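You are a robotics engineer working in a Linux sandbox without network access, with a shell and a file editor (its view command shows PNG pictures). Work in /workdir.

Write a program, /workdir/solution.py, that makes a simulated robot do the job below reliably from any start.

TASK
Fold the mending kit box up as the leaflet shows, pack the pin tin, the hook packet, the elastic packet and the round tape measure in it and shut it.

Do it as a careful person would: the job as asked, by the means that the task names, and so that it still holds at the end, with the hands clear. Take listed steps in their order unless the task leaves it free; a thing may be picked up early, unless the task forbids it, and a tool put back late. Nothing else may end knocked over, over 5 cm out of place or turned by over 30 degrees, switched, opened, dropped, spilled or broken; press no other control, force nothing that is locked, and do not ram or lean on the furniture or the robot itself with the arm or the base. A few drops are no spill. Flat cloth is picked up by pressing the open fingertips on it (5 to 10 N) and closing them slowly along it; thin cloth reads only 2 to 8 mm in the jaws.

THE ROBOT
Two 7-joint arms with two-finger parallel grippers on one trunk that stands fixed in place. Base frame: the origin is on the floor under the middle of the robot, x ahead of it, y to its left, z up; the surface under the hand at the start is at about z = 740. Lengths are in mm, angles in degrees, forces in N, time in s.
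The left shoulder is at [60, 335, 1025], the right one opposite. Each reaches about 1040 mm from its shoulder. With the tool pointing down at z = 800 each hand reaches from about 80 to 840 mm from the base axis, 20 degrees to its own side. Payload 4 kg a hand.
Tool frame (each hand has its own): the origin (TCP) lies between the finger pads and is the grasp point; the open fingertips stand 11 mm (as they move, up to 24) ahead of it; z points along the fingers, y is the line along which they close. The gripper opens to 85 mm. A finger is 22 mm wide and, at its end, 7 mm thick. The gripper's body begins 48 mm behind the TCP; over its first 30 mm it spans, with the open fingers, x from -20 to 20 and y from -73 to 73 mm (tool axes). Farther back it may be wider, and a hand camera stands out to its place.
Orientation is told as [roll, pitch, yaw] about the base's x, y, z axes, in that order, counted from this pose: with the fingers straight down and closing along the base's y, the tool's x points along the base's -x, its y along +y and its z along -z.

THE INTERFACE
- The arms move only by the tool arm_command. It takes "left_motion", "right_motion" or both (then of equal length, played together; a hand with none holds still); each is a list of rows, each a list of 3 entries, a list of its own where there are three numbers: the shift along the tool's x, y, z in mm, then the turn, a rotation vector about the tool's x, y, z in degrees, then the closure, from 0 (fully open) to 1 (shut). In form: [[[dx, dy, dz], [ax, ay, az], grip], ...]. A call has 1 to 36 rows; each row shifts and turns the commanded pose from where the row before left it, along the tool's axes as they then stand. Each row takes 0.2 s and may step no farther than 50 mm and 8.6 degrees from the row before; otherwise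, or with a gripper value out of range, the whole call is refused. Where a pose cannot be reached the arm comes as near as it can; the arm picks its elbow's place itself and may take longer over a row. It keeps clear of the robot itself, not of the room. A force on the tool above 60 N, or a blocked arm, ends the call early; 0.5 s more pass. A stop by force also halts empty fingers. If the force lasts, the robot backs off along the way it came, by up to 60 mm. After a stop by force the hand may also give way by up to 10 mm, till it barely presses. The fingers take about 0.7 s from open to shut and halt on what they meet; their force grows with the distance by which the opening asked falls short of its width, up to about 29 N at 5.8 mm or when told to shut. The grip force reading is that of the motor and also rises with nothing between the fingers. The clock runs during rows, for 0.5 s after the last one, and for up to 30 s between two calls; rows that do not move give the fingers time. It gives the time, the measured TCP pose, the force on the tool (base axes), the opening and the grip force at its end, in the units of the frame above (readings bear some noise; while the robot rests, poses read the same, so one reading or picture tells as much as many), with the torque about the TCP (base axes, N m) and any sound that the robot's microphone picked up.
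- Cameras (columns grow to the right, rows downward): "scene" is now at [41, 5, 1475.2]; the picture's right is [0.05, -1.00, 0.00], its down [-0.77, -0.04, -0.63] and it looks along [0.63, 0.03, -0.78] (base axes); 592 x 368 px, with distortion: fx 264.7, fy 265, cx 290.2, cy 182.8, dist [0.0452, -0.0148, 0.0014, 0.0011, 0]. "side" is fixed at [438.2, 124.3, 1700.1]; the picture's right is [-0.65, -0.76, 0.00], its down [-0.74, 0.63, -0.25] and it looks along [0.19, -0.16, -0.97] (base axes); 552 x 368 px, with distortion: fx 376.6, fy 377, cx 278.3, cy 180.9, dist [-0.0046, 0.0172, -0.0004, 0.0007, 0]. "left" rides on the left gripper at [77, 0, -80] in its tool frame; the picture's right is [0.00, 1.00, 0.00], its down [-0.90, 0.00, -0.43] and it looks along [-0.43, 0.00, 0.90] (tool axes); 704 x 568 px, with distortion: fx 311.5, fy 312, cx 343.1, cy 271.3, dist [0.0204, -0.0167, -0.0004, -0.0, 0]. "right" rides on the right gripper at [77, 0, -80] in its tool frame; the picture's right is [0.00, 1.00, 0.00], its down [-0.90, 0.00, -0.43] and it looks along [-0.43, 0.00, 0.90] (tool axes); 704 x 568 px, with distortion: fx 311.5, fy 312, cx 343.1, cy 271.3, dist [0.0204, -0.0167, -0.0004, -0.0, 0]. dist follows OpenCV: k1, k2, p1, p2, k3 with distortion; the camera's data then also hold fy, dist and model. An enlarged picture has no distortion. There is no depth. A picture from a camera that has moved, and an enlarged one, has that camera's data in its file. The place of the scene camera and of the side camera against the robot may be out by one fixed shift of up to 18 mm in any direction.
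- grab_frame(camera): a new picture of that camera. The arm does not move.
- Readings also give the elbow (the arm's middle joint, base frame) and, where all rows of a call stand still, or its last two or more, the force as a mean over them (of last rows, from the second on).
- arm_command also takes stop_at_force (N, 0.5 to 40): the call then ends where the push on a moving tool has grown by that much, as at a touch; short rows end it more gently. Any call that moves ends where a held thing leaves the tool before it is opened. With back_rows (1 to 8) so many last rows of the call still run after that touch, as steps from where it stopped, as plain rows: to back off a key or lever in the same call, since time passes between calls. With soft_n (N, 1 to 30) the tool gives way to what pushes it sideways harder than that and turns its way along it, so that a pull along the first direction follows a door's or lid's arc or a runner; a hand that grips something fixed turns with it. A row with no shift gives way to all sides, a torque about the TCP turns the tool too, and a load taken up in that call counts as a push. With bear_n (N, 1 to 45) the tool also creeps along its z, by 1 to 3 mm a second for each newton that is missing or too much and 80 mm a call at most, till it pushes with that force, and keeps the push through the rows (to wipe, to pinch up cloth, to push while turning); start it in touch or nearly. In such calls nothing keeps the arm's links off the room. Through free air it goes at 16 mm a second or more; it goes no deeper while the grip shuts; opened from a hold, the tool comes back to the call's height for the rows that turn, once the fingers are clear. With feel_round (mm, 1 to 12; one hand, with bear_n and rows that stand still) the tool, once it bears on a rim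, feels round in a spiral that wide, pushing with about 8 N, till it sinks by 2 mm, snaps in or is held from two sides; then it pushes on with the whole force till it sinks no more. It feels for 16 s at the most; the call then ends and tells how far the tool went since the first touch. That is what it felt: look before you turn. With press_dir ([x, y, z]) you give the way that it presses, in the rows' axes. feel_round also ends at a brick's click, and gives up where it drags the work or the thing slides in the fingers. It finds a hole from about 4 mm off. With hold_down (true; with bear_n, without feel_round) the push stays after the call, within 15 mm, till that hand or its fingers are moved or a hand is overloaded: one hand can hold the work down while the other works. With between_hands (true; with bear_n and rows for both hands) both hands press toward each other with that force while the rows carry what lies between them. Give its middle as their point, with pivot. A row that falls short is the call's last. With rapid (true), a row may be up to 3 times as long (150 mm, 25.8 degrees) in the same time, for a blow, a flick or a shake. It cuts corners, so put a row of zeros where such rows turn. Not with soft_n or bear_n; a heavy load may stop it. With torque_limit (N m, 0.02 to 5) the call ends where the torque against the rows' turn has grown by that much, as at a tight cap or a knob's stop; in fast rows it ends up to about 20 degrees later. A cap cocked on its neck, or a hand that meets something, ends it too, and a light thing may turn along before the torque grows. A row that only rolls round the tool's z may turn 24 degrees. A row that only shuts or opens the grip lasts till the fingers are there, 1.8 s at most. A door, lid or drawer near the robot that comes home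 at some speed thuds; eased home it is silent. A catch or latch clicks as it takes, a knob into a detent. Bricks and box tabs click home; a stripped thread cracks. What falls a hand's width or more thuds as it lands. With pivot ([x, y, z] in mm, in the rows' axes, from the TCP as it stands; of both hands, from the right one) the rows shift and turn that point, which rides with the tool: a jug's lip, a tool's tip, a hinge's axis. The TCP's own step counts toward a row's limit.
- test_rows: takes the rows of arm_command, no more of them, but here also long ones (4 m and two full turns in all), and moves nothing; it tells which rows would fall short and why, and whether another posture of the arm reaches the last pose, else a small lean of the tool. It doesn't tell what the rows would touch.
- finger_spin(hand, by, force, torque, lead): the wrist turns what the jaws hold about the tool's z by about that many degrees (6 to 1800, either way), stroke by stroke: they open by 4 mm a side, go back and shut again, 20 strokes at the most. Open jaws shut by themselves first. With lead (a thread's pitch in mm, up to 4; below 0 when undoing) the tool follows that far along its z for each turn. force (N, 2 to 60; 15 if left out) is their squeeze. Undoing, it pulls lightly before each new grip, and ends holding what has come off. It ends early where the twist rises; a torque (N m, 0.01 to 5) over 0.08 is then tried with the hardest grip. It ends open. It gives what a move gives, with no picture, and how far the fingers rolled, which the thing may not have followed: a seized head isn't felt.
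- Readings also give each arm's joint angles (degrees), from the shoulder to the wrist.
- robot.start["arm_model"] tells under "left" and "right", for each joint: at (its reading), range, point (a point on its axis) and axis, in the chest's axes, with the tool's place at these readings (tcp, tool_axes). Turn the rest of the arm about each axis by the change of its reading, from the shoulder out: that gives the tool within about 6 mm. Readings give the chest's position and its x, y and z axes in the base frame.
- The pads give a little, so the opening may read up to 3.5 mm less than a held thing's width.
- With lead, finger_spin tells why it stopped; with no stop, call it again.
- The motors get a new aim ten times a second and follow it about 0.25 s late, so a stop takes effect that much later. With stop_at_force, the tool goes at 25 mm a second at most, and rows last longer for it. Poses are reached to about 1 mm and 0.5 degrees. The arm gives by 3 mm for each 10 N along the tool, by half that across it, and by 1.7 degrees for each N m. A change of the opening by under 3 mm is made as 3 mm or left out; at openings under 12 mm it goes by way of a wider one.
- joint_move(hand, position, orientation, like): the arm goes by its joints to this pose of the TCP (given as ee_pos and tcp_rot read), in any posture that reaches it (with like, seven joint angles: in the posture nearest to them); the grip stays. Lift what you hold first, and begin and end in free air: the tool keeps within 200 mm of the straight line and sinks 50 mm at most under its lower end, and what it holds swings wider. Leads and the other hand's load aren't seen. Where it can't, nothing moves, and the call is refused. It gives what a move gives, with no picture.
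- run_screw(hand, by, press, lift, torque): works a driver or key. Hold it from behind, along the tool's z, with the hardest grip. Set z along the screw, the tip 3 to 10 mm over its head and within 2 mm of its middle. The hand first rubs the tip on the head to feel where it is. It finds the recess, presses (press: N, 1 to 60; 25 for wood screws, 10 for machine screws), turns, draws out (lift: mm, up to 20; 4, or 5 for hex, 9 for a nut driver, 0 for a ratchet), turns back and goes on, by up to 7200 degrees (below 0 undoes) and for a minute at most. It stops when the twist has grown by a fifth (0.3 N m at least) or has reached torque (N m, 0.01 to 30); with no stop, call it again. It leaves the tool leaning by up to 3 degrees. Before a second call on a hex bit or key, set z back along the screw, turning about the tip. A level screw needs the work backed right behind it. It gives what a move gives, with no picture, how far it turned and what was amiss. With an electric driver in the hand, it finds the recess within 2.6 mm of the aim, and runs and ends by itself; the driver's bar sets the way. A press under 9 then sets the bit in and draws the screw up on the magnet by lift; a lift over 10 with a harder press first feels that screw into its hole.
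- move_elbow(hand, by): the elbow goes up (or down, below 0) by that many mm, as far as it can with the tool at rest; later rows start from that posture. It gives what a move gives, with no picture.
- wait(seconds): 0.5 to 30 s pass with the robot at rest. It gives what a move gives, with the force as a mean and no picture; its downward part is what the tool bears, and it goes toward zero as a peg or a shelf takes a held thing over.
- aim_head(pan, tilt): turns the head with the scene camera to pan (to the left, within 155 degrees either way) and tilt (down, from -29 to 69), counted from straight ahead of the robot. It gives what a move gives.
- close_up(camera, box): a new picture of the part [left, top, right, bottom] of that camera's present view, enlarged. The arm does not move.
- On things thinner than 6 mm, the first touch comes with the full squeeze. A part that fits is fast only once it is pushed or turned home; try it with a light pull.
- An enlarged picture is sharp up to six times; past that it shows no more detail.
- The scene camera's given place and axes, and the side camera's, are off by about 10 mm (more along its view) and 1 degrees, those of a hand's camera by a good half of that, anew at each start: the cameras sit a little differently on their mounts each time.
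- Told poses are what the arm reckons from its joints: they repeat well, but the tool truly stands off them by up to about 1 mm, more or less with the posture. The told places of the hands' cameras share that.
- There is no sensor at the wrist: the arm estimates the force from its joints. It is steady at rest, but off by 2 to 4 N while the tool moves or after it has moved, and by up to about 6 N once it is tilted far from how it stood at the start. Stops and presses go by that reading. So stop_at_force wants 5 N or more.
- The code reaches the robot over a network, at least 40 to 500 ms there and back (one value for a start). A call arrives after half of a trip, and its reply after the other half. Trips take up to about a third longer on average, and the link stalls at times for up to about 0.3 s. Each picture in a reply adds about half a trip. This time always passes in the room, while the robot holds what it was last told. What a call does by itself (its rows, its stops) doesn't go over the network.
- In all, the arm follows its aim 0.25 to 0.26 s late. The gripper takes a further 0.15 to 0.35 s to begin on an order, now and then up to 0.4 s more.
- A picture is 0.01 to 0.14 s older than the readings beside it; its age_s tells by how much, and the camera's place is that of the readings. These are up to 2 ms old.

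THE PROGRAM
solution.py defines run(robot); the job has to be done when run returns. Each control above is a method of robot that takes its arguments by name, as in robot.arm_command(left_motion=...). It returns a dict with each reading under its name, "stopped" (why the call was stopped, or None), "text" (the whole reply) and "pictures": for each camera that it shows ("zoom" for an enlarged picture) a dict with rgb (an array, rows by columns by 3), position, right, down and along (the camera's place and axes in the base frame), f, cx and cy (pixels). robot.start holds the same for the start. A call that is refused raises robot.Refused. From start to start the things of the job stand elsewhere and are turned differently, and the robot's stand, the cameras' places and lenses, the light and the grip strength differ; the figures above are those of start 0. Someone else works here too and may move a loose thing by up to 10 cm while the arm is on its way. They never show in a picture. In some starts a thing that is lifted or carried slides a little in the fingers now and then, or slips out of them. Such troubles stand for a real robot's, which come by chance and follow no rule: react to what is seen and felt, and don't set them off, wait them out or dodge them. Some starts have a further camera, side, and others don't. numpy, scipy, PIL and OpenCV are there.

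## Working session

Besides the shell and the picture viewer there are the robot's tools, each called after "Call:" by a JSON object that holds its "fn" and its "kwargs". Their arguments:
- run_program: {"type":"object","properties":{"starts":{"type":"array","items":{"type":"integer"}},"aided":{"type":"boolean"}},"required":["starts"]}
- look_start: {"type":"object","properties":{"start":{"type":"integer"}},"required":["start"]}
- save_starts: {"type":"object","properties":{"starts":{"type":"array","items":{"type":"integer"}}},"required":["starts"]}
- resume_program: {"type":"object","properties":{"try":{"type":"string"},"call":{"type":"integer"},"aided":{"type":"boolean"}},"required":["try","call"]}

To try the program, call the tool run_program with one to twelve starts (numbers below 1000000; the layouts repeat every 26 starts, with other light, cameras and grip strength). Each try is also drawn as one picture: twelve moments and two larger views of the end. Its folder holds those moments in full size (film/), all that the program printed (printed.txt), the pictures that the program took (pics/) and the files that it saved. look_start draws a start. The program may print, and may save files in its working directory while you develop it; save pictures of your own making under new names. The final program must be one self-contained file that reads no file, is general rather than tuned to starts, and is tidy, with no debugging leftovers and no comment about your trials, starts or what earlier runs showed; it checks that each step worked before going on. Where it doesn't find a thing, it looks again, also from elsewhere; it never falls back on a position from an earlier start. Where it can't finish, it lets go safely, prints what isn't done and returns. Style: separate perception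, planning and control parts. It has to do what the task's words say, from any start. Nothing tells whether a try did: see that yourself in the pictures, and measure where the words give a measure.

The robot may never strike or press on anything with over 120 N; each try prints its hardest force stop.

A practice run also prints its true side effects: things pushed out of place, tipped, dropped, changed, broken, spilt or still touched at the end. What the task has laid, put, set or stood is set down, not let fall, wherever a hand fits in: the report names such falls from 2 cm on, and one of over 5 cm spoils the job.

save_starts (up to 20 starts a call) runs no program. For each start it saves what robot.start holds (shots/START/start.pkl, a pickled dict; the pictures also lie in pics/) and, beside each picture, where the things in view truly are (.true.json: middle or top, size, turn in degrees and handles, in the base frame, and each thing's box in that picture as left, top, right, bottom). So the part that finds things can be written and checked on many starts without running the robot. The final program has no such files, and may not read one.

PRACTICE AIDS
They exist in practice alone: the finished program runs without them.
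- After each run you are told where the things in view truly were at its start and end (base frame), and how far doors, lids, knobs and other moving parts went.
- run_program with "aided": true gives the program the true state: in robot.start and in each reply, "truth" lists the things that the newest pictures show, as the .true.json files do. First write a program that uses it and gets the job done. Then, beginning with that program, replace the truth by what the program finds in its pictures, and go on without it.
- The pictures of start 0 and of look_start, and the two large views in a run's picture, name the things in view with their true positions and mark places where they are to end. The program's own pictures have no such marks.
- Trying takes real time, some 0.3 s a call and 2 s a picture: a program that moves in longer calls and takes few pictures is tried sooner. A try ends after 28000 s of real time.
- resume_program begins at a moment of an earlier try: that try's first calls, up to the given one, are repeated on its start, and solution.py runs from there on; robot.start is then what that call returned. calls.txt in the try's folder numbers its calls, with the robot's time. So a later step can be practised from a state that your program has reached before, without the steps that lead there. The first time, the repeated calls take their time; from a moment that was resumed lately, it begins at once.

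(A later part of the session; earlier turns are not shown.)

```bash
cd /workdir && ls && wc -l src/*.py exp.py && cat exp.py && cat src/10_base.py src/20_model.py
```

```text
exp.py
kin.py
lg.sh
lib0.py
mk.sh
pics
runs
shots
solution.py
src
start0
tmp
  111 src/10_base.py
  134 src/20_model.py
  280 src/30_see.py
   40 src/35_eyes.py
  173 src/40_plan.py
  143 src/50_arms.py
  214 src/55_handle.py
  271 src/60_fold.py
   53 src/dev.py
   10 exp.py
 1429 total
def compare(arms, b):
    th = get_truth(arms, ('side', 'scene')); t = true_frame(th); f = b.box.frame
    log('   ERR', np.round([f.x - t.x, f.y - t.y, f.yaw - t.yaw, f.z - 740], 2), {n[:4]: (b.items[n][:2] - th[n.replace('tape', 'round tape')]['centre'][:2]).round(1).tolist() for n in b.items if n.replace('tape', 'round tape') in th})
def run(robot):
    arms = Arms(robot); arms.start_posture(); eyes = Eyes(robot); b = Bench(arms, eyes)
    b.take_bearings(); compare(arms, b)
    place = work_place(b.box.frame, b.table); log('place', place.x, b.table.edge, b.table.leaflet[[0, 39]] if len(b.table.leaflet) else None)
    b.clear_the_way(place); compare(arms, b)
    b.slide_blank(place); compare(arms, b)
    arms.park(); b.locate(); compare(arms, b)
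import re

import cv2
import numpy as np
from scipy.spatial import cKDTree
from scipy.spatial.transform import Rotation

# ---------------------------------------------------------------- geometry
DOWN = np.diag([-1.0, 1.0, -1.0])
UP = np.array([0.0, 0.0, 1.0])
HANDS = ("left", "right")
SIGN = {"left": 1, "right": -1}
OPEN = 85.2
NOMINAL_TABLE = 740.0


class Trouble(Exception):
    """A step did not come out as it should."""


def vec(*a):
    return np.array(a, float)


def unit(v):
    return v / np.linalg.norm(v, axis=-1, keepdims=True)


def turn(axis, deg):
    x, y, z = unit(vec(*axis))
    K = np.array([[0, -z, y], [z, 0, -x], [-y, x, 0]])
    return np.eye(3) + sind(deg) * K + (1 - cosd(deg)) * K @ K


def rot_x(deg):
    return turn((1, 0, 0), deg)


def rot_y(deg):
    return turn((0, 1, 0), deg)


def rot_z(deg):
    return turn((0, 0, 1), deg)


def rotvec(R):
    return np.degrees(Rotation.from_matrix(R).as_rotvec())


def from_rotvec(deg):
    return Rotation.from_rotvec(np.radians(deg)).as_matrix()


def from_rpy(rpy):
    return Rotation.from_euler("xyz", rpy, degrees=True).as_matrix() @ DOWN


def sind(deg):
    return np.sin(np.radians(deg))


def cosd(deg):
    return np.cos(np.radians(deg))


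def wrap(deg, span=360.0):
    return (deg + span / 2) % span - span / 2


def tool(yaw, lean_v=0.0, lean_u=0.0):
    """Tool axes: turned by yaw from fingers-down, the wrist then leaning towards +v and +u."""
    return rot_y(lean_u) @ rot_x(-lean_v) @ rot_z(yaw) @ DOWN


def tip_length(width):
    """How far the fingertips stand ahead of the TCP at this opening."""
    return np.sqrt(57.5 ** 2 - (width / 2 - 5.7) ** 2) - 32.8


def pad_corner(R, width, side):
    """Offset from the TCP of the lowest point of the face of the pad that lies towards `side`."""
    x, y, z = R.T
    sign = np.sign(y @ side) if width > 0 else 0.0
    lean = abs(x[2]) / np.hypot(x[2], z[2])
    across = -np.sign(x[2]) * (9.0 * min(1.0, lean / 0.1) + 2.0 * lean)
    ahead = tip_length(width) - 2.0 + 2.0 * np.sqrt(1 - lean ** 2)
    return x * across + y * sign * width / 2 + z * ahead


class Frame:
    """The box's frame: u away from the robot, v towards the lid, z up from the table.

    With the lid on the right this frame is left-handed, so that one plan serves both ways round.
    """

    def __init__(self, x, y, yaw, side, z):
        self.x, self.y, self.yaw, self.side, self.z = x, y, yaw, side, z
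        self.axes = rot_z(yaw) @ np.diag([1.0, side, 1.0])
        self.origin = vec(x, y, z)
        self.lid_hand, self.front_hand = ("left", "right") if side > 0 else ("right", "left")

    def point(self, p):
        return self.origin + np.asarray(p, float) @ self.axes.T

    def local(self, p):
        return (np.asarray(p, float) - self.origin) @ self.axes

    def pose(self, p, R):
        return self.point(p), self.axes @ R @ np.diag([1.0, self.side, 1.0])

# ---------------------------------------------------------------- the blank
CARD = 3.0
NEAR, FAR = -1, 1


def both_sides(half):
    """A symmetric outline from its half with u > 0."""
    return half + [(-u, v) for u, v in reversed(half)]


def blank_panels():
    """name: (parent, a point on the crease, the direction away from the crease, the outline), lying flat."""
    panels = {
        "floor": (None, (0, 76.5), (0, -1), both_sides([(86.5, -76.5), (86.5, 76.5)])),
        "front": ("floor", (0, -76.5), (0, -1), both_sides([(86.5, -125.5), (86.5, -76.5)])),
        "rim": ("front", (0, -125.5), (0, -1), both_sides([(83.5, -132.2), (83.5, -125.5)])),
        "inner": ("rim", (0, -132.2), (0, -1),
                  both_sides([(30, -178.6), (33, -181.6), (60, -181.6), (63, -178.6), (81, -178.6), (83.5, -132.2)])),
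        "back": ("floor", (0, 76.5), (0, 1), both_sides([(86.5, 76.5), (86.5, 125.5)])),
        "lid": ("back", (0, 125.5), (0, 1), both_sides([(82, 125.5), (82, 268.6)])),
        "flap": ("lid", (0, 268.6), (0, 1), both_sides([(77.5, 268.6), (66.4, 308.9)])),
    }
    for s in (NEAR, FAR):
        def mirrored(points):
            return [(s * u, v) for u, v in points[::s]]
        panels["side", s] = ("floor", (s * 86.5, 0), (s, 0), mirrored([(86.5, -73), (136, -73), (136, 73), (86.5, 73)]))
        panels["front ear", s] = (("side", s), (s * 110, -73), (0, -1),
                                  mirrored([(89.5, -132.6), (124, -132.6), (134, -112.5), (134, -73), (89.5, -73)]))
        panels["back ear", s] = (("side", s), (s * 110, 73), (0, 1),
                                 mirrored([(89.5, 73), (134, 73), (134, 109.6), (124, 129.6), (89.5, 129.6)]))
        panels["wing", s] = ("lid", (s * 82, 197), (s, 0),
                             mirrored([(82, 131), (97.2, 137.5), (107.8, 148.7), (116.5, 162), (123.6, 177.8),
                                       (123.6, 245.3), (82, 262.3)]))
    return panels


PANELS = blank_panels()


def panel_pose(name, angles):
    """Rotation and shift that take a point of the flat blank to its place with the creases at these angles."""
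    parent, point, out, _ = PANELS[name]
    R0, t0 = panel_pose(parent, angles) if parent else (np.eye(3), np.zeros(3))
    R = turn((out[1], -out[0], 0), angles.get(name, 0.0))
    pivot = vec(*point, CARD / 2)
    return R0 @ R, R0 @ (pivot - R @ pivot) + t0


def outer_face(name, spot, angles):
    """Where a spot of a panel's outer face is, and the face's normal."""
    R, t = panel_pose(name, angles)
    return R @ vec(*spot, 0) + t, -R[:, 2]


def carried_by(crease):
    """The panels that move with a crease."""
    return [crease] + [n for name, panel in PANELS.items() if panel[0] == crease for n in carried_by(name)]


def panel_chart():
    """A chart of the flat blank, two cells to the millimetre, that holds each panel's number (-1: no card)."""
    chart = np.full((600, 1040), -1, np.int32)
    for number, (_, _, _, outline) in enumerate(PANELS.values()):
        cv2.fillPoly(chart, [np.round((vec(*outline) + (150, 195)) * 2).astype(np.int32)[:, ::-1]], number)
    return chart


CHART = panel_chart()


def panel_at(uv):
    cell = np.clip(np.nan_to_num((uv + (150, 195)) * 2 + 0.5), 0, vec(*CHART.shape) - 1).astype(int)
    return CHART[cell[..., 0], cell[..., 1]]


def outline_points(spacing=5.0):
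    """Points along all outlines: their panel's number, place, outward normal, and whether the card is cut there."""
    rows = []
    for number, (_, _, _, outline) in enumerate(PANELS.values()):
        for a, b in zip(vec(*outline), np.roll(outline, -1, 0)):
            length = np.linalg.norm(b - a)
            normal = vec(b[1] - a[1], a[0] - b[0]) / length
            if cv2.pointPolygonTest(np.float32(outline), tuple((a + b) / 2 + normal * 0.3), False) > 0:
                normal = -normal
            count = int(length / spacing)
            rows += [[number, *(a + (b - a) * (i + 0.5) / count), 0, *normal, 0] for i in range(count)]
    rows = np.array(rows)
    return rows[:, 0].astype(int), rows[:, 1:4], rows[:, 4:], panel_at(rows[:, 1:3] + rows[:, 4:6]) < 0


EDGE_PANEL, EDGE_PLACE, EDGE_NORMAL, EDGE_CUT = outline_points()


class Box:
    """Where the box is and how far each crease is folded; the floor's angle is its tilt about the back crease."""

    def __init__(self, frame, angles=()):
        self.frame, self.angles = frame, dict(angles)

    def panels(self):
        """Rotation and shift from the flat blank to the base frame, for all panels."""
        R, t = map(np.array, zip(*(panel_pose(name, self.angles) for name in PANELS)))
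        return self.frame.axes @ R, self.frame.point(t)

    def place(self, panel, points):
        R, t = self.panels()
        return np.einsum("nij,nj->ni", R[panel], points) + t[panel]

    def depth(self, eye, rays, levels):
        """How far along each ray the first panel is met, taken at these levels of the card's thickness."""
        nearest = np.full(len(rays), np.inf)
        for number, (R, t) in enumerate(zip(*self.panels())):
            start, way = (eye - t) @ R, rays @ R
            for level in levels:
                along = (level - start[2]) / np.where(np.abs(way[:, 2]) < 1e-9, 1e-9, way[:, 2])
                met = panel_at(start[:2] + way[:, :2] * along[:, None]) == number
                nearest[met] = np.minimum(nearest[met], along[met])
        return nearest

    def changed(self, by=(0, 0, 0), angles=()):
        """This box shifted by x, y and yaw, with some creases at other angles."""
        f = self.frame
        return Box(Frame(f.x + by[0], f.y + by[1], f.yaw + by[2], f.side, f.z), {**self.angles, **dict(angles)})


# name: (length, width, whether it is round, colour as log(red / green) and log(blue / green))
ITEMS = {
    "pin tin": (48.0, 48.0, True, (1.1, -0.18)),
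    "hook packet": (56.0, 38.0, False, (-0.51, 0.55)),
    "elastic packet": (66.0, 36.0, False, (-0.68, -0.46)),
    "tape measure": (50.0, 50.0, True, (0.62, -0.89)),
}
ITEM_HEIGHT = 18.0
```

```bash
cd /workdir && cat src/30_see.py src/35_eyes.py
```

```text
# ---------------------------------------------------------------- perception: pictures
COLOURS = {"table": (-0.39, -0.06), "card": (0.19, -0.33), "shaded card": (0.33, -0.56), "grey": (0.02, -0.04),
           "wood": (0.65, -0.42), "cane": (0.2, -0.85),
           **{name: item[3] for name, item in ITEMS.items()}}


def sample(image, uv):
    """An image's values at these pixel positions (an array of rows of them)."""
    uv = uv.astype(np.float32)
    return cv2.remap(image, uv[..., 0], uv[..., 1], cv2.INTER_LINEAR, borderMode=cv2.BORDER_CONSTANT)


class View:
    """A picture, sorted into colours, and its camera, set right by the error of its mount."""

    def __init__(self, picture, mount_error=np.zeros(6)):
        self.picture = picture
        self.set_mount(mount_error)
        rgb = picture["rgb"].astype(np.float32)
        logs = np.log(cv2.GaussianBlur(rgb, (0, 0), 0.8) + 4)
        tint = logs[..., ::2] - logs[..., 1:2]
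        teal = (tint[..., 0] < -0.22) & (np.abs(tint[..., 1]) < 0.28) & (rgb[..., 1] > 35)
        cast = np.median(tint[teal], axis=0) - COLOURS["table"] if teal.sum() > 2000 else np.zeros(2)
        nearest = np.argmin([np.sum((tint - cast - colour) ** 2, axis=-1) for colour in COLOURS.values()], axis=0)
        nearest[logs.max(axis=-1) < np.log(34)] = list(COLOURS).index("grey")
        self.mask = {name: np.float32(nearest == i) for i, name in enumerate(COLOURS)}
        self.mask["card"] += self.mask["shaded card"]
        self.red = np.ascontiguousarray(rgb[..., 0])
        self.not_card = np.float32(rgb[..., 1] * np.exp(COLOURS["card"][0] + cast[0]) - self.red)

    def set_mount(self, error):
        told = np.array([self.picture[k] for k in ("right", "down", "along")], float)
        self.eye = vec(*self.picture["position"]) + error[:3] @ told
        self.axes = from_rotvec(error[3:]).T @ told

    def project(self, points):
        c = self.picture
        d = (points - self.eye) @ self.axes.T
        x, y = np.moveaxis(np.clip(d[..., :2] / np.maximum(d[..., 2:], 1.0), -1.6, 1.6), -1, 0)
        k1, k2, p1, p2, k3 = c.get("dist", np.zeros(5))
        r2 = x * x + y * y
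        k = 1 + r2 * (k1 + r2 * (k2 + r2 * k3))
        return np.stack([c["f"] * (x * k + 2 * p1 * x * y + p2 * (r2 + 2 * x * x)) + c["cx"],
                         c.get("fy", c["f"]) * (y * k + p1 * (r2 + 2 * y * y) + 2 * p2 * x * y) + c["cy"]], -1)

    def chart(self, name, xs, ys, z):
        """Where a colour shows, as a chart of a level plane with a row for each x and a column for each y."""
        x, y = np.meshgrid(xs, ys, indexing="ij")
        return sample(self.mask[name], self.project(np.stack([x, y, np.full(x.shape, z)], -1)))


# ---------------------------------------------------------------- perception: the box's edges
class Edges:
    """The edges of a box that a view can show: its outline against the table, and the dark cuts in front of card."""

    def __init__(self, view, box, panels=None):
        self.view = view
        chosen = np.isin(EDGE_PANEL, [list(PANELS).index(name) for name in panels or PANELS])
        panel, place, cut = EDGE_PANEL[chosen], EDGE_PLACE[chosen], EDGE_CUT[chosen]
        R = box.panels()[0][panel]
        face, outward = R[:, :, 2], np.einsum("nij,nj->ni", R, EDGE_NORMAL[chosen])
        middle = box.place(panel, place + UP * CARD / 2)
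        distance = np.linalg.norm(middle - view.eye, axis=1)
        ray = (middle - view.eye) / distance[:, None]
        along = np.cross(outward, face)
        across = unit(np.cross(along, ray))
        across *= np.sign(np.sum(across * outward, axis=1) + 1e-9)[:, None]
        level = np.sign(np.sum(across * face, axis=1)) * CARD / 2
        beyond = middle + face * level[:, None] + across * 1.5
        outline = np.isinf(box.depth(view.eye, unit(beyond - view.eye), (0, CARD / 2, CARD)))
        in_sight = box.depth(view.eye, ray, (CARD / 2,)) > distance - 4
        dark = cut & ~outline & in_sight & (np.sum(outward * ray, axis=1) < -0.45)
        keep = (outline | dark) & (np.abs(np.sum(along * ray, axis=1)) < 0.95)
        self.panel, self.dark = panel[keep], dark[keep]
        self.place = (place + UP * (CARD / 2 + level * outline)[:, None])[keep]
        points = box.place(self.panel, self.place)
        self.uv = view.project(points)
        self.tangent = view.project(points + along[keep]) - self.uv
        normal = unit(self.tangent[:, ::-1] * (1, -1) + 1e-9)
        self.normal = normal * np.sum(normal * (view.project(points + across[keep]) - self.uv), axis=1, keepdims=True)

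    def find(self, reach):
        """Looks across each edge, up to so many mm either way, and keeps those that are found."""
        view, steps = self.view, np.arange(-reach - 7, reach + 7.01, 0.25)
        lines = self.uv[:, None] + self.normal[:, None] * steps[:, None]

        def band(values, start, end):
            total = np.cumsum(values, axis=1)
            first, last, count = int(28 + start * 4), int(28 + end * 4), len(steps) - 56
            return (total[:, last:last + count] - total[:, first - 1:first - 1 + count]) / (last - first + 1)

        def smeared(image, half):
            return np.mean([sample(image, lines + self.tangent[:, None] * s) for s in np.linspace(-half, half, 5)], axis=0)

        card, not_card, red = sample(view.mask["card"], lines), smeared(view.not_card, 1.5), smeared(view.red, 5)
        outline = (band(not_card, 0, 2) - band(not_card, -2, 0)) / (band(not_card, 2, 4).clip(10) * 0.3)
        outline *= (band(card, -6.5, -2) > 0.4) & (band(sample(view.mask["table"], lines), 2, 5) > 0.7)
        flanks = np.minimum(band(red, -5, -3), band(red, 3, 5))
        dark = (flanks - band(red, -1, 1)) / (flanks + 10) / 0.18
        dark *= (band(card, -6, -3) > 0.7) & (band(card, 3, 6) > 0.7)
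        strength = np.where(self.dark[:, None], dark, outline)
        offsets = steps[28:-28]
        best = np.argmax(strength * (1 - 0.3 * np.abs(offsets) / reach), axis=1)
        peak = strength[np.arange(len(best)), best]
        weight = (strength - 0.7 * peak[:, None]).clip(0) * (np.abs(offsets - offsets[best][:, None]) < 2) + 1e-9
        self.offset = weight @ offsets / weight.sum(axis=1)
        self.found = (peak > 1) & (best > 0) & (best < len(offsets) - 1)
        return self

    def misfit(self, box):
        """How far, in mm, the found edges lie from those of this box."""
        f = self.found
        gap = self.uv[f] - self.view.project(box.place(self.panel[f], self.place[f]))
        return self.offset[f] + np.sum(gap * self.normal[f], axis=1) / np.sum(self.normal[f] ** 2, axis=1)


def solve(misfit, start, spread, scale):
    """Robust least squares for parameters that are expected within `spread` of zero. Gives them and their errors."""
    x, spread = np.array(start, float), np.array(spread, float)
    for _ in range(3):
        r = misfit(x)
        J = np.array([(misfit(x + step) - r) / 0.02 for step in np.eye(len(x)) * 0.02]).T
        change = np.zeros(len(x))
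        for _ in range(6):
            weight = 1 / (1 + ((r + J @ change) / scale) ** 2) ** 2
            normal = J.T @ (J * weight[:, None]) + np.diag(spread ** -2)
            change = -np.linalg.solve(normal, J.T @ (weight * r) + x / spread ** 2)
        x = x + change
    return x, np.sqrt(np.diag(np.linalg.inv(normal)))


def search_box(view, box, yaws, radius):
    """The box, moved to where its outline covers most card and least table."""
    f, cell = box.frame, 4.0
    grid = np.arange(-90 - radius // cell, 91 + radius // cell) * cell
    seen = view.chart("card", f.x + grid, f.y + grid, f.z) - view.chart("table", f.x + grid, f.y + grid, f.z)
    best = (-np.inf, box)
    for yaw in yaws:
        shape = np.zeros((181, 181), np.float32)
        for (R, t), panel in zip(zip(*box.changed((0, 0, yaw)).panels()), PANELS.values()):
            rays = np.insert(panel[3], 2, CARD, axis=1) @ R.T + t - view.eye
            shadow = view.eye + rays * (f.z - view.eye[2]) / rays[:, 2:] - f.origin
            cv2.fillPoly(shape, [np.int32((shadow[:, 1::-1] / cell + 90) * 16)], 1, shift=4)
        _, score, _, (column, row) = cv2.minMaxLoc(cv2.matchTemplate(seen, shape, cv2.TM_CCORR))
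        if score > best[0]:
            best = (score, box.changed((grid[row + 90], grid[column + 90], yaw)))
    return best[1]


def scan_crease(view, box, crease, low, high):
    """The box with this crease at the angle at which most of its panels' edges are found."""
    def score(angle):
        edges = Edges(view, box.changed(angles={crease: angle}), carried_by(crease)).find(3)
        return np.sum(edges.found * (1 - (edges.offset / 3) ** 2))

    angles = np.arange(low, high + 1, 3.0)
    return box.changed(angles={crease: angles[np.argmax([score(a) for a in angles])]})


def fit_box(views, box, creases=(), reaches=(8, 4, 2.5)):
    """Fits the box's place and these creases. Gives the box, the parameters' errors and the number of edge points."""
    def at(x):
        return box.changed(x[:3], {c: box.angles.get(c, 0) + a for c, a in zip(creases, x[3:])})

    x = np.zeros(3 + len(creases))
    for reach in reaches:
        edges = [Edges(view, at(x)).find(reach) for view in views]
        x, error = solve(lambda x: np.concatenate([e.misfit(at(x)) for e in edges]), x,
                         [20, 20, 10] + [10] * len(creases), reach / 2)
    return at(x), error, sum(np.sum(np.abs(e.misfit(at(x))) < 1.2) for e in edges)


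def fit_mounts(shots, box):
    """From (camera, view) pairs of the flat blank: its place and each camera's mount error."""
    cameras = ("left", "right", "scene")

    def at(x):
        for camera, view in shots:
            view.set_mount(x[3:].reshape(3, 6)[cameras.index(camera)])
        return box.changed(x[:3])

    def misfit(x):
        now = at(x)
        return np.concatenate([e.misfit(now) for e in edges])

    x = np.zeros(21)
    spread = vec(*[50, 50, 10], *[5, 5, 5, 0.5, 0.5, 0.5] * 2, *[12, 12, 12, 1, 1, 1]) / 4
    for reach in (25, 12, 5, 2.5):
        now = at(x)
        edges = [Edges(view, now).find(reach) for _, view in shots]
        x, _ = solve(misfit, x, spread, reach / 2)
    now = at(x)
    agreeing = [np.sum(np.abs(e.misfit(now)) < 1.2) for e in edges]
    return now, dict(zip(cameras, x[3:].reshape(3, 6))), agreeing


# ---------------------------------------------------------------- perception: the table and the things on it
TABLE_X, TABLE_Y = np.arange(200.0, 1100.0, 4.0), np.arange(-800.0, 801.0, 4.0)


def table_top(view, z):
    """The part of the table's chart (TABLE_X by TABLE_Y) that lies within the table's outline."""
    bare = cv2.morphologyEx(np.uint8(view.chart("table", TABLE_X, TABLE_Y, z) > 0.5), cv2.MORPH_OPEN, np.ones((5, 5)))
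    return cv2.fillConvexPoly(np.zeros_like(bare), cv2.convexHull(cv2.findNonZero(bare)), 1)


def near_edge(views, z):
    """The x of the table's near edge, from views taken above the table."""
    xs, ys = np.arange(200.0, 700.0), np.arange(-400.0, 401.0, 4.0)
    edges = []
    for view in views:
        table, grey = (view.chart(name, xs, ys, z) > 0.5 for name in ("table", "grey"))
        for column in range(len(ys)):
            row = np.argmax(np.convolve(table[:, column], np.ones(10))[9:] == 10)
            if row > 10 and grey[row - 10:row, column].sum() > 6 and xs[row] < view.eye[0]:
                edges.append(xs[row])
    return np.percentile(edges, 25) if len(edges) > 10 else None


def find_leaflet(view, z):
    """Points on the leaflet, the big pale thing that stands behind the work."""
    pale = np.uint8(view.chart("grey", TABLE_X, TABLE_Y, z) > 0.5) * table_top(view, z)
    _, labels, stats, _ = cv2.connectedComponentsWithStats(cv2.morphologyEx(pale, cv2.MORPH_CLOSE, np.ones((3, 3))))
    areas = stats[:, cv2.CC_STAT_AREA] * (stats[:, cv2.CC_STAT_TOP] > 60)
    if areas.max() < 500:
        return np.zeros((0, 3))
    rows, columns = np.nonzero(labels == np.argmax(areas))
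    spots = np.c_[TABLE_X[rows], TABLE_Y[columns], np.full(len(rows), z)]
    foot = np.linspace(*(spots[np.argmin(spots @ (1, way, 0))] for way in (-1, 1)), 40)
    return np.vstack([foot + (0.15 * up, 0, up) for up in range(0, 300, 12)])


def item_shape(name, pose, z):
    """Points that span the coloured part of an item that lies at (x, y, yaw)."""
    length, width, is_round, _ = ITEMS[name]
    if is_round:
        ring = np.array([(cosd(a), sind(a)) for a in range(0, 360, 10)])
        layers = [(length / 2 - 2.5, ITEM_HEIGHT)] if name == "pin tin" else [(length / 2 - 0.7, 2), (length / 2 - 0.7, 16)]
    else:
        ring = vec((1, 1), (1, -1), (-1, -1), (-1, 1)) * (length, width) / 2 @ rot_z(pose[2])[:2, :2].T
        layers = [(1, 1), (1, ITEM_HEIGHT)]
    return np.vstack([np.insert(ring * size + pose[:2], 2, z + up, axis=1) for size, up in layers])


def find_item(view, name, z, where):
    """An item's (x, y, yaw) and how far (mm) its outline is from the expected one; `where` charts the places to try."""
    amount = cv2.boxFilter(view.chart(name, TABLE_X, TABLE_Y, z + ITEM_HEIGHT) * where, -1, (15, 15), normalize=False)
    fits = [(None, np.inf)]
    while len(fits) < 4 and amount.max() > 14:
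        column, row = cv2.minMaxLoc(amount)[3]
        fits.append(fit_item(view, name, z, TABLE_X[row], TABLE_Y[column]))
        cv2.circle(amount, (column, row), 25, 0, -1)
    return min(fits, key=lambda fit: fit[1])


def fit_item(view, name, z, x, y):
    """Fits an item's outline to the patch of its colour near this place."""
    grid = np.arange(-62, 62.1, 0.5)
    xs, ys = x + grid, y + grid
    mask = np.uint8(view.chart(name, xs, ys, z + ITEM_HEIGHT) > 0.5)
    _, labels, stats, _ = cv2.connectedComponentsWithStats(cv2.dilate(mask, np.ones((9, 9))))
    rows, columns = np.nonzero(mask & np.isin(labels, np.flatnonzero(stats[:, cv2.CC_STAT_AREA] > 700)))
    if len(rows) < 600:
        return None, np.inf
    spot = np.c_[xs[rows], ys[columns]]
    ways = np.array([(cosd(a), sind(a)) for a in range(0, 360, 10)]).T
    extent = (spot @ ways).max(axis=0)
    middle = spot.mean(axis=0)

    def misfit(x):
        rays = item_shape(name, x[:3] + (*middle, 0), z) - view.eye
        shadow = view.eye[:2] + rays[:, :2] * (z + ITEM_HEIGHT - view.eye[2]) / rays[:, 2:]
        return (shadow @ ways).max(axis=0) + x[3] - extent

    fits = [solve(misfit, solve(misfit, (0, 0, yaw, 0), (30, 30, 900, 0.3), 8)[0], (30, 30, 900, 0.3), 2)[0]
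            for yaw in ((0,) if ITEMS[name][2] else (-60, 0, 60))]
    best = min(fits, key=lambda x: np.abs(misfit(x)).mean())
    return best[:3] + (*middle, 0), np.abs(misfit(best)).mean()


# ---------------------------------------------------------------- perception: the cameras
class Eyes:
    """Takes the pictures and keeps the errors of the cameras' mounts."""

    def __init__(self, robot):
        self.robot = robot
        self.mounts = {camera: np.zeros(6) for camera in ("left", "right", "scene")}
        robot.aim_head(pan=0, tilt=53)
        self.overview = self.grab("scene")

    def grab(self, camera):
        return View(keep(camera, self.robot.grab_frame(camera=camera))["pictures"][camera], self.mounts[camera])

    def zoom(self, points, margin):
        """A close-up by the scene camera that holds these points and so many mm around them."""
        self.overview.set_mount(self.mounts["scene"])
        uv = self.overview.project(np.vstack([points + way * margin for way in np.vstack([np.eye(3), -np.eye(3)])]))
        size = self.overview.red.shape[::-1]
        box = np.r_[np.clip(uv.min(axis=0), 0, np.subtract(size, 40)), np.clip(uv.max(axis=0), 40, size)]
        return View(keep('zoom', self.robot.close_up(camera="scene", box=box.tolist()))["pictures"]["zoom"], self.mounts["scene"])

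    def zoom_on(self, box, margin=25):
        return self.zoom(box.place(EDGE_PANEL, EDGE_PLACE), margin)

    def find_blank(self, z):
        """The flat blank, searched for all over the table."""
        self.overview = self.grab("scene")
        f = search_box(self.overview, Box(Frame(600, 0, 0, 1, z)), np.arange(-180, 180, 4), 300).frame
        box = Box(Frame(f.x, f.y, wrap(f.yaw, 180), 1 if abs(f.yaw) < 90 else -1, z))
        box, _, points = fit_box([self.zoom_on(box, 40)], box, reaches=(15, 8, 5))
        return box if points > 40 else None

    def find_items(self, names, table, where):
        """The places of those of these items that the scene camera shows."""
        halves = [self.zoom(vec((table.edge, -40 * s, table.z), (950, 660 * s, table.z), (table.edge, 660 * s, table.z)), 10)
                  for s in (1, -1)]
        fits = {name: min((find_item(view, name, table.z, where) for view in halves), key=lambda fit: fit[1]) for name in names}
        return {name: pose for name, (pose, misfit) in fits.items() if misfit < 9}
```

```bash
cd /workdir && cat src/40_plan.py src/50_arms.py
```

```text
# ---------------------------------------------------------------- planning: the work place
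class Table:
    """The table's height, near edge and outline, and the leaflet that stands on it."""

    def __init__(self, z, edge, top, leaflet):
        self.z, self.edge, self.leaflet = z, edge, leaflet
        self.top = top * np.uint8(TABLE_X > edge)[:, None]
        self.spots = np.stack([*np.meshgrid(TABLE_X, TABLE_Y, indexing="ij"), np.full(top.shape, z)], -1)

    def near(self, point, radius):
        return np.linalg.norm(self.spots[..., :2] - point[:2], axis=-1) < radius


def rest_pose(hand):
    return vec(400, 470 * SIGN[hand], 1010), tool(90 * SIGN[hand]), OPEN


def stretch(hand, p, R):
    """How far the wrist is from the shoulder in this pose of the tool; it reaches to about 720 mm."""
    return np.linalg.norm(p - R[:, 2] * 309.5 - (60, 335 * SIGN[hand], 1025), axis=-1)


def looking_at(target, R, distance):
    """The pose in which a hand's camera sees this point well clear of the fingers."""
    return target - R @ (vec(-sind(14), 0, cosd(14)) * distance + (77, 0, -80)), R, OPEN


def calibration_poses(hand, frame):
    """Views of the blank from places and directions that differ enough to show up a camera's error."""
    s, poses = SIGN[hand], []
    for along, yaw, lean_v, lean_u in ((180, 90, 20, 0), (90, 180, 10, -5), (-50, 90, 30, -15), (40, 0, 10, -15)):
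        target = frame.point((0, 64 + along * s * frame.side, 0))
        target[:2] = min(target[0], 620), s * max(s * target[1], -90)
        poses.append(looking_at(target, tool(yaw * s, lean_v * s, lean_u), 290))
    return poses


def work_place(frame, table):
    """Where the blank is best folded: within both arms' reach, short of the leaflet, and square to the robot.

    The near flaps lie either well on the table or well over its edge, so that no fingertip catches on that edge.
    """
    farthest = min(570, table.leaflet[:, 0].min(initial=2000) - 215)
    if table.edge + 152 <= farthest:
        x = np.clip(535, table.edge + 152, farthest)
    else:
        x = max(min(table.edge + 106, farthest), table.edge + 45)
    return Frame(x, -45 * frame.side, 1.5 * frame.side, frame.side, frame.z)


def between(start, end, part):
    return Frame(*(a + (b - a) * part for a, b in zip((start.x, start.y, start.yaw), (end.x, end.y, end.yaw))),
                 start.side, start.z)


def in_the_way(points, frame, place, margin=0.0):
    """Whether an item at these points would be met by the blank on its way to the work place, or by the work."""
    met = False
    for f, low, high, half in ([(between(frame, place, part), -235, 362, 190) for part in np.linspace(0, 1, 6)]
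                               + [(place, -200, 330, 200), (place, -370, 480, 75)]):
        u, v, _ = np.moveaxis(f.local(points), -1, 0)
        met = met | ((np.abs(u) < half + margin) & (v > low - margin) & (v < high + margin))
    return met


def spare_spot(hand, pose, others, table, unwanted):
    """The nearest free spot for an item at which this hand can take it up again straight from above."""
    reach = stretch(hand, table.spots + UP * 25, DOWN)
    free = (reach > 400) & (reach < 670) & (table.spots[..., 1] * SIGN[hand] > 120) & ~unwanted
    free &= cv2.distanceTransform(table.top, cv2.DIST_L2, 5) * 4 > 55
    for other in others:
        free &= ~table.near(other, 105)
    for point in table.leaflet[:40:3]:
        free &= ~table.near(point, 120)
    if not free.any():
        raise Trouble("there is no free spot on the table")
    return min(table.spots[free], key=lambda spot: np.linalg.norm(spot[:2] - pose[:2]))


def drag_spots(frame, table_edge, ends=(278, -143)):
    """Where the lid hand and the front hand press on the blank: as far apart as the table under it allows."""
    def spot(end):
        options = [vec(u, v, CARD) for v in np.linspace(end, 64, 24) for u in (0, 22, 44)]
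        return next((p for p in options if frame.point(p)[0] > table_edge + 25), options[-1])

    return {frame.lid_hand: spot(ends[0]), frame.front_hand: spot(ends[1])}


# ---------------------------------------------------------------- planning: taking and carrying items
def hand_points(width):
    """Points on the outside of the hand, in the tool's frame."""
    tip, points = tip_length(width), []
    for s in (-1, 1):
        points += [(x, s * (width / 2 + out), z) for x in (-11, 0, 11) for out in (0, 7) for z in np.arange(tip, tip - 41, -8)]
        points += [(x, s * np.interp(z, [-60, tip - 40], [62 + width / 8, width / 2 + 12]), z)
                   for x in (-18, 0, 18) for z in np.arange(tip - 45, -81, -10)]
    for y in (-25, 0, 25):
        points += [(x, y, z) for x, z in ((-55, -80), (-55, -100), (-55, -120), (60, -70), (92, -65), (92, -95))]
        points += [(80, y * 1.8, z) for z in (-125, -150, -170)]
    points += [(47 * cosd(a), 47 * sind(a), z) for a in range(0, 360, 30) for z in range(-90, -300, -25)]
    return np.array(points)


def obstacles(box, items, table):
    """Points on everything that a hand has to keep clear of."""
    flat = np.stack(np.meshgrid(np.arange(-136.0, 137, 8), np.arange(-180.0, 309, 8)), -1).reshape(-1, 2)
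    flat = flat[panel_at(flat) >= 0]
    card = np.vstack([box.place(panel_at(flat), np.insert(flat, 2, 0, axis=1)), box.place(EDGE_PANEL, EDGE_PLACE)])
    rims = [item_shape(name, pose, table.z) for name, pose in items.items()]
    rims = [rim + (np.roll(rim, 1, axis=0) - rim) * part for rim in rims for part in np.arange(0, 1, 0.2)]
    return cKDTree(np.vstack([card[card[:, 2] > table.z + 8], table.leaflet, *rims]))


class Grasp:
    """A way to take an item: the tool's pose, the item's width between the pads, and the opening beforehand."""

    def __init__(self, centre, yaw, lean, width):
        flat = tool(yaw)
        self.yaw, self.lean, self.width, self.wide = yaw, lean, width, min(OPEN, width + 24)
        self.R = turn(flat[:, 1], lean) @ flat
        beyond = (7.5 - 11 * abs(sind(lean))) / cosd(lean)
        self.offset = UP * 11 + self.R[:, 2] * (beyond - tip_length(width))
        self.p = centre + self.offset


def best_grasp(hand, name, pose, z, things):
    """The grasp that is within reach and clear of other things; upright and across the short side if it can be."""
    length, width, is_round, _ = ITEMS[name]
    s = SIGN[hand]
    turns = [(a, width) for a in range(0, 360, 15)] if is_round else [(pose[2] + 90 * k, (width, length)[k % 2]) for k in range(4)]

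    def cost(g):
        room = min(things.query(hand_points(g.wide) @ g.R.T + g.p + UP * up)[0].min() for up in (0, 20, 50, 90))
        reach = max(stretch(hand, g.p + UP * up, g.R) for up in (0, 70))
        return (abs(g.lean) + (g.width - width) + abs(g.yaw * s - 100) / 30
                + 8 * max(0, reach - 700) + 0.5 * max(0, 25 - room) + 15 * max(0, 7 - room))

    options = [Grasp(vec(*pose[:2], z), 120 * s + wrap(yaw - 120 * s), lean, across)
               for yaw, across in turns for lean in (0, -18, 18, -28, 28, -38, 38)]
    return min((g for g in options if -5 < g.yaw * s < 235), key=cost)


# Where each item goes in the box, and the yaw of the hand that lays it there.
SLOTS = {"pin tin": (-34, 35, 90), "hook packet": (-37, -30, 180), "elastic packet": (37, -30, 180), "tape measure": (34, 35, 90)}


def way_to_slot(hand, grasp, name, frame, table):
    """The poses that take an item low over the table, round the open lid, and over a wall to above its slot."""
    s, (u, v, yaw) = SIGN[hand], SLOTS[name]
    start, goal = frame.local(grasp.p - grasp.offset), vec(u, v, 0)
    height = grasp.offset[2]

    def wall_gap(p):
        return max(abs(p[0]) - 88, abs(p[1]) - 78)

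    way = [(grasp.p + UP * (64 if wall_gap(start) < 70 else 28), grasp.R)]
    R = tool(frame.yaw + yaw * s)
    if start[1] > 110:
        side = NEAR if start[0] < -100 and frame.x - 205 > table.edge else FAR
        corners = [(168 * side, min(start[1], 370)), (168 * side, 110), (150 * side, 60)]
        if start[0] * side < 168 and start[1] > 250:
            corners = [(start[0], max(start[1], 370)), (168 * side, 370)] + corners[1:]
        leaning_R = rot_z(frame.yaw) @ tool(90 * s, 22 * s)
        for corner in corners:
            up = 75 if corner[1] < 100 else 40
            way.append((frame.point((*corner, up)) - leaning_R[:, 2] * height, leaning_R))
    else:
        outside = [p for p in np.linspace(start, goal, 60) if wall_gap(p) > 75][-1:]
        way += [(frame.point(p) + UP * (height + 28), R) for p in outside]
        way += [(frame.point(p + unit(goal - p) * 25) + UP * (height + 64), R) for p in outside]
    return way + [(frame.point(goal) + UP * (height + 64), R)]


# ---------------------------------------------------------------- control: the arms
def split_turn(hand, R):
    """The tool's lean (a rotation vector) and its yaw, unwrapped to the range of this hand's wrist."""
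    z = R[:, 2]
    axis = np.cross(-UP, z)
    size = np.linalg.norm(axis)
    lean = axis / size * np.degrees(np.arctan2(size, -z[2])) if size > 1e-9 else np.zeros(3)
    flat = from_rotvec(lean).T @ R @ DOWN
    middle = 120.0 if hand == "left" else -120.0
    return lean, middle + wrap(np.degrees(np.arctan2(flat[1, 0], flat[0, 0])) - middle)


class Arms:
    """Moves the hands through absolute poses and keeps track of what was commanded."""

    def __init__(self, robot):
        self.robot = robot
        self.reading = robot.start
        self.pos, self.rot = {}, {}
        self.width = {h: min(OPEN, max(0.0, robot.start[h + "_gripper_width"])) for h in HANDS}
        for hand in HANDS:
            self.adopt(hand)

    def measured(self, hand):
        return vec(*self.reading[hand + "_ee_pos"]), from_rpy(self.reading[hand + "_tcp_rot"])

    def force(self, hand):
        return vec(*self.reading[hand + "_ft_force"])

    def opening(self, hand):
        return self.reading[hand + "_gripper_width"]

    def adopt(self, hand):
        self.pos[hand], self.rot[hand] = self.measured(hand)

    def _steps(self, hand, way, step, swing):
        p0, R0, w0 = self.pos[hand], self.rot[hand], self.width[hand]
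        steps = []
        for p, R, w in way:
            (lean0, yaw0), (lean, yaw) = split_turn(hand, R0), split_turn(hand, R)
            angle = np.linalg.norm(lean - lean0) * 0.6 + np.hypot(np.linalg.norm(lean - lean0) * 0.4, yaw - yaw0)
            n = max(1, int(np.ceil(max(np.linalg.norm(p - p0) / step, angle / swing))))
            for t in np.arange(1, n + 1) / n:
                steps.append((p0 + (p - p0) * t,
                              from_rotvec(lean0 + (lean - lean0) * t) @ rot_z(yaw0 + (yaw - yaw0) * t) @ DOWN,
                              w0 + (w - w0) * t))
            p0, R0, w0 = p, R, w
        return steps

    def _row(self, hand, p, R, width):
        before = self.rot[hand]
        row = [(before.T @ (p - self.pos[hand])).tolist(), rotvec(before.T @ R).tolist(),
               float(np.clip(1 - width / OPEN, 0, 1))]
        self.pos[hand], self.rot[hand], self.width[hand] = p, R, width
        return row

    def follow(self, ways, step=40.0, swing=7.5, still=0, carrying=False, **options):
        """Takes each hand through its list of (position, axes, opening). Gives why it stopped, or None."""
        steps = {h: self._steps(h, way, step, swing) for h, way in ways.items()}
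        count = max(map(len, steps.values())) + still
        steps = {h: s + s[-1:] * (count - len(s)) for h, s in steps.items()}
        for first in range(0, count, 36):
            rows = {h + "_motion": [self._row(h, *pose) for pose in s[first:first + 36]] for h, s in steps.items()}
            self.reading = self.robot.arm_command(**rows, **options)
            log_move(self, ways)
            why = self.reading["stopped"]
            short = [line for line in self.reading["text"].split("\n") if "out of reach" in line]
            if why or short:
                aims = {h: [self.shifted(h, 0)] for h in HANDS}
                for hand in HANDS if why else ways:
                    self.adopt(hand)
                row = re.search(r"row (\d+)", why or "")
                if row and "left the tool" in why and not carrying:
                    # Fingers that only rested on the card have come off it; the move goes on.
                    rest = {h: s[min(first + int(row[1]), count - 1):] for h, s in steps.items()}
                    return self.follow({**aims, **rest}, step, swing, **options)
                return why or short[0]
        return None

    def move(self, ways, free=False, **options):
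        """As follow, but a stop is trouble. After a move that ends in free air the tracked pose is trued up."""
        why = self.follow(ways, **options)
        if why:
            raise Trouble(why)
        if free:
            for hand in ways:
                p, R = self.measured(hand)
                if np.linalg.norm(p - self.pos[hand]) > 1.5 or np.linalg.norm(rotvec(R.T @ self.rot[hand])) > 0.7:
                    self.adopt(hand)

    def true_up(self):
        """Takes over where the last move by other means than rows has left the hands."""
        for hand in HANDS:
            self.adopt(hand)

    def start_posture(self):
        """Brings both arms to their rest in a posture from which the wrists can turn far enough either way."""
        for hand in HANDS:
            self.reading = self.robot.joint_move(hand=hand, position=rest_pose(hand)[0].tolist(),
                                                 orientation=[0, 0, 90 * SIGN[hand]], like=[-30, 11, -10, 102, 2, 68, 110])
        self.true_up()

    def park(self, *hands):
        """Up, and then aside out of the scene camera's view."""
        self.move({h: [self.shifted(h, UP * max(0, rest_pose(h)[0][2] - 50 - self.pos[h][2])), rest_pose(h)]
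                   for h in hands or HANDS}, free=True)

    def fingertip(self, hand):
        """Where the lowest edge of the shut fingers is."""
        p, R = self.measured(hand)
        return p + pad_corner(R, 0, UP)

    def shifted(self, hand, by, width=None):
        return self.pos[hand] + by, self.rot[hand], self.width[hand] if width is None else width

    def make_good(self, hand, limit):
        """Pushes on by as much as the arm has given way, so that the tool gets to where it was sent."""
        goal = self.pos[hand]
        for _ in range(3):
            lag = goal - self.measured(hand)[0]
            spare = limit - np.linalg.norm(self.force(hand))
            if np.linalg.norm(lag) < 1.2 or spare < 2:
                return
            self.move({hand: [self.shifted(hand, lag * min(1.2, spare / 2 / np.linalg.norm(lag)))]}, step=4)

    def wait(self, seconds):
        self.reading = self.robot.wait(seconds=seconds)

    def press(self, hand, newtons, sideways=(0, 0, 0)):
        """Has a hand that touches push down with this force, and sideways with that one."""
        want = UP * newtons - np.asarray(sideways, float)
        for _ in range(4):
            missing = want - self.force(hand)
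            if np.abs(missing).max() < 3:
                return
            self.move({hand: [self.shifted(hand, -missing / (3.0, 3.0, 1.7))]}, step=6)

    def let_up(self, hand):
        """Takes the push off evenly, so that the fingertips do not drag what they stand on."""
        p, _ = self.measured(hand)
        self.move({hand: [(p, self.rot[hand], self.width[hand])]}, step=6)
```

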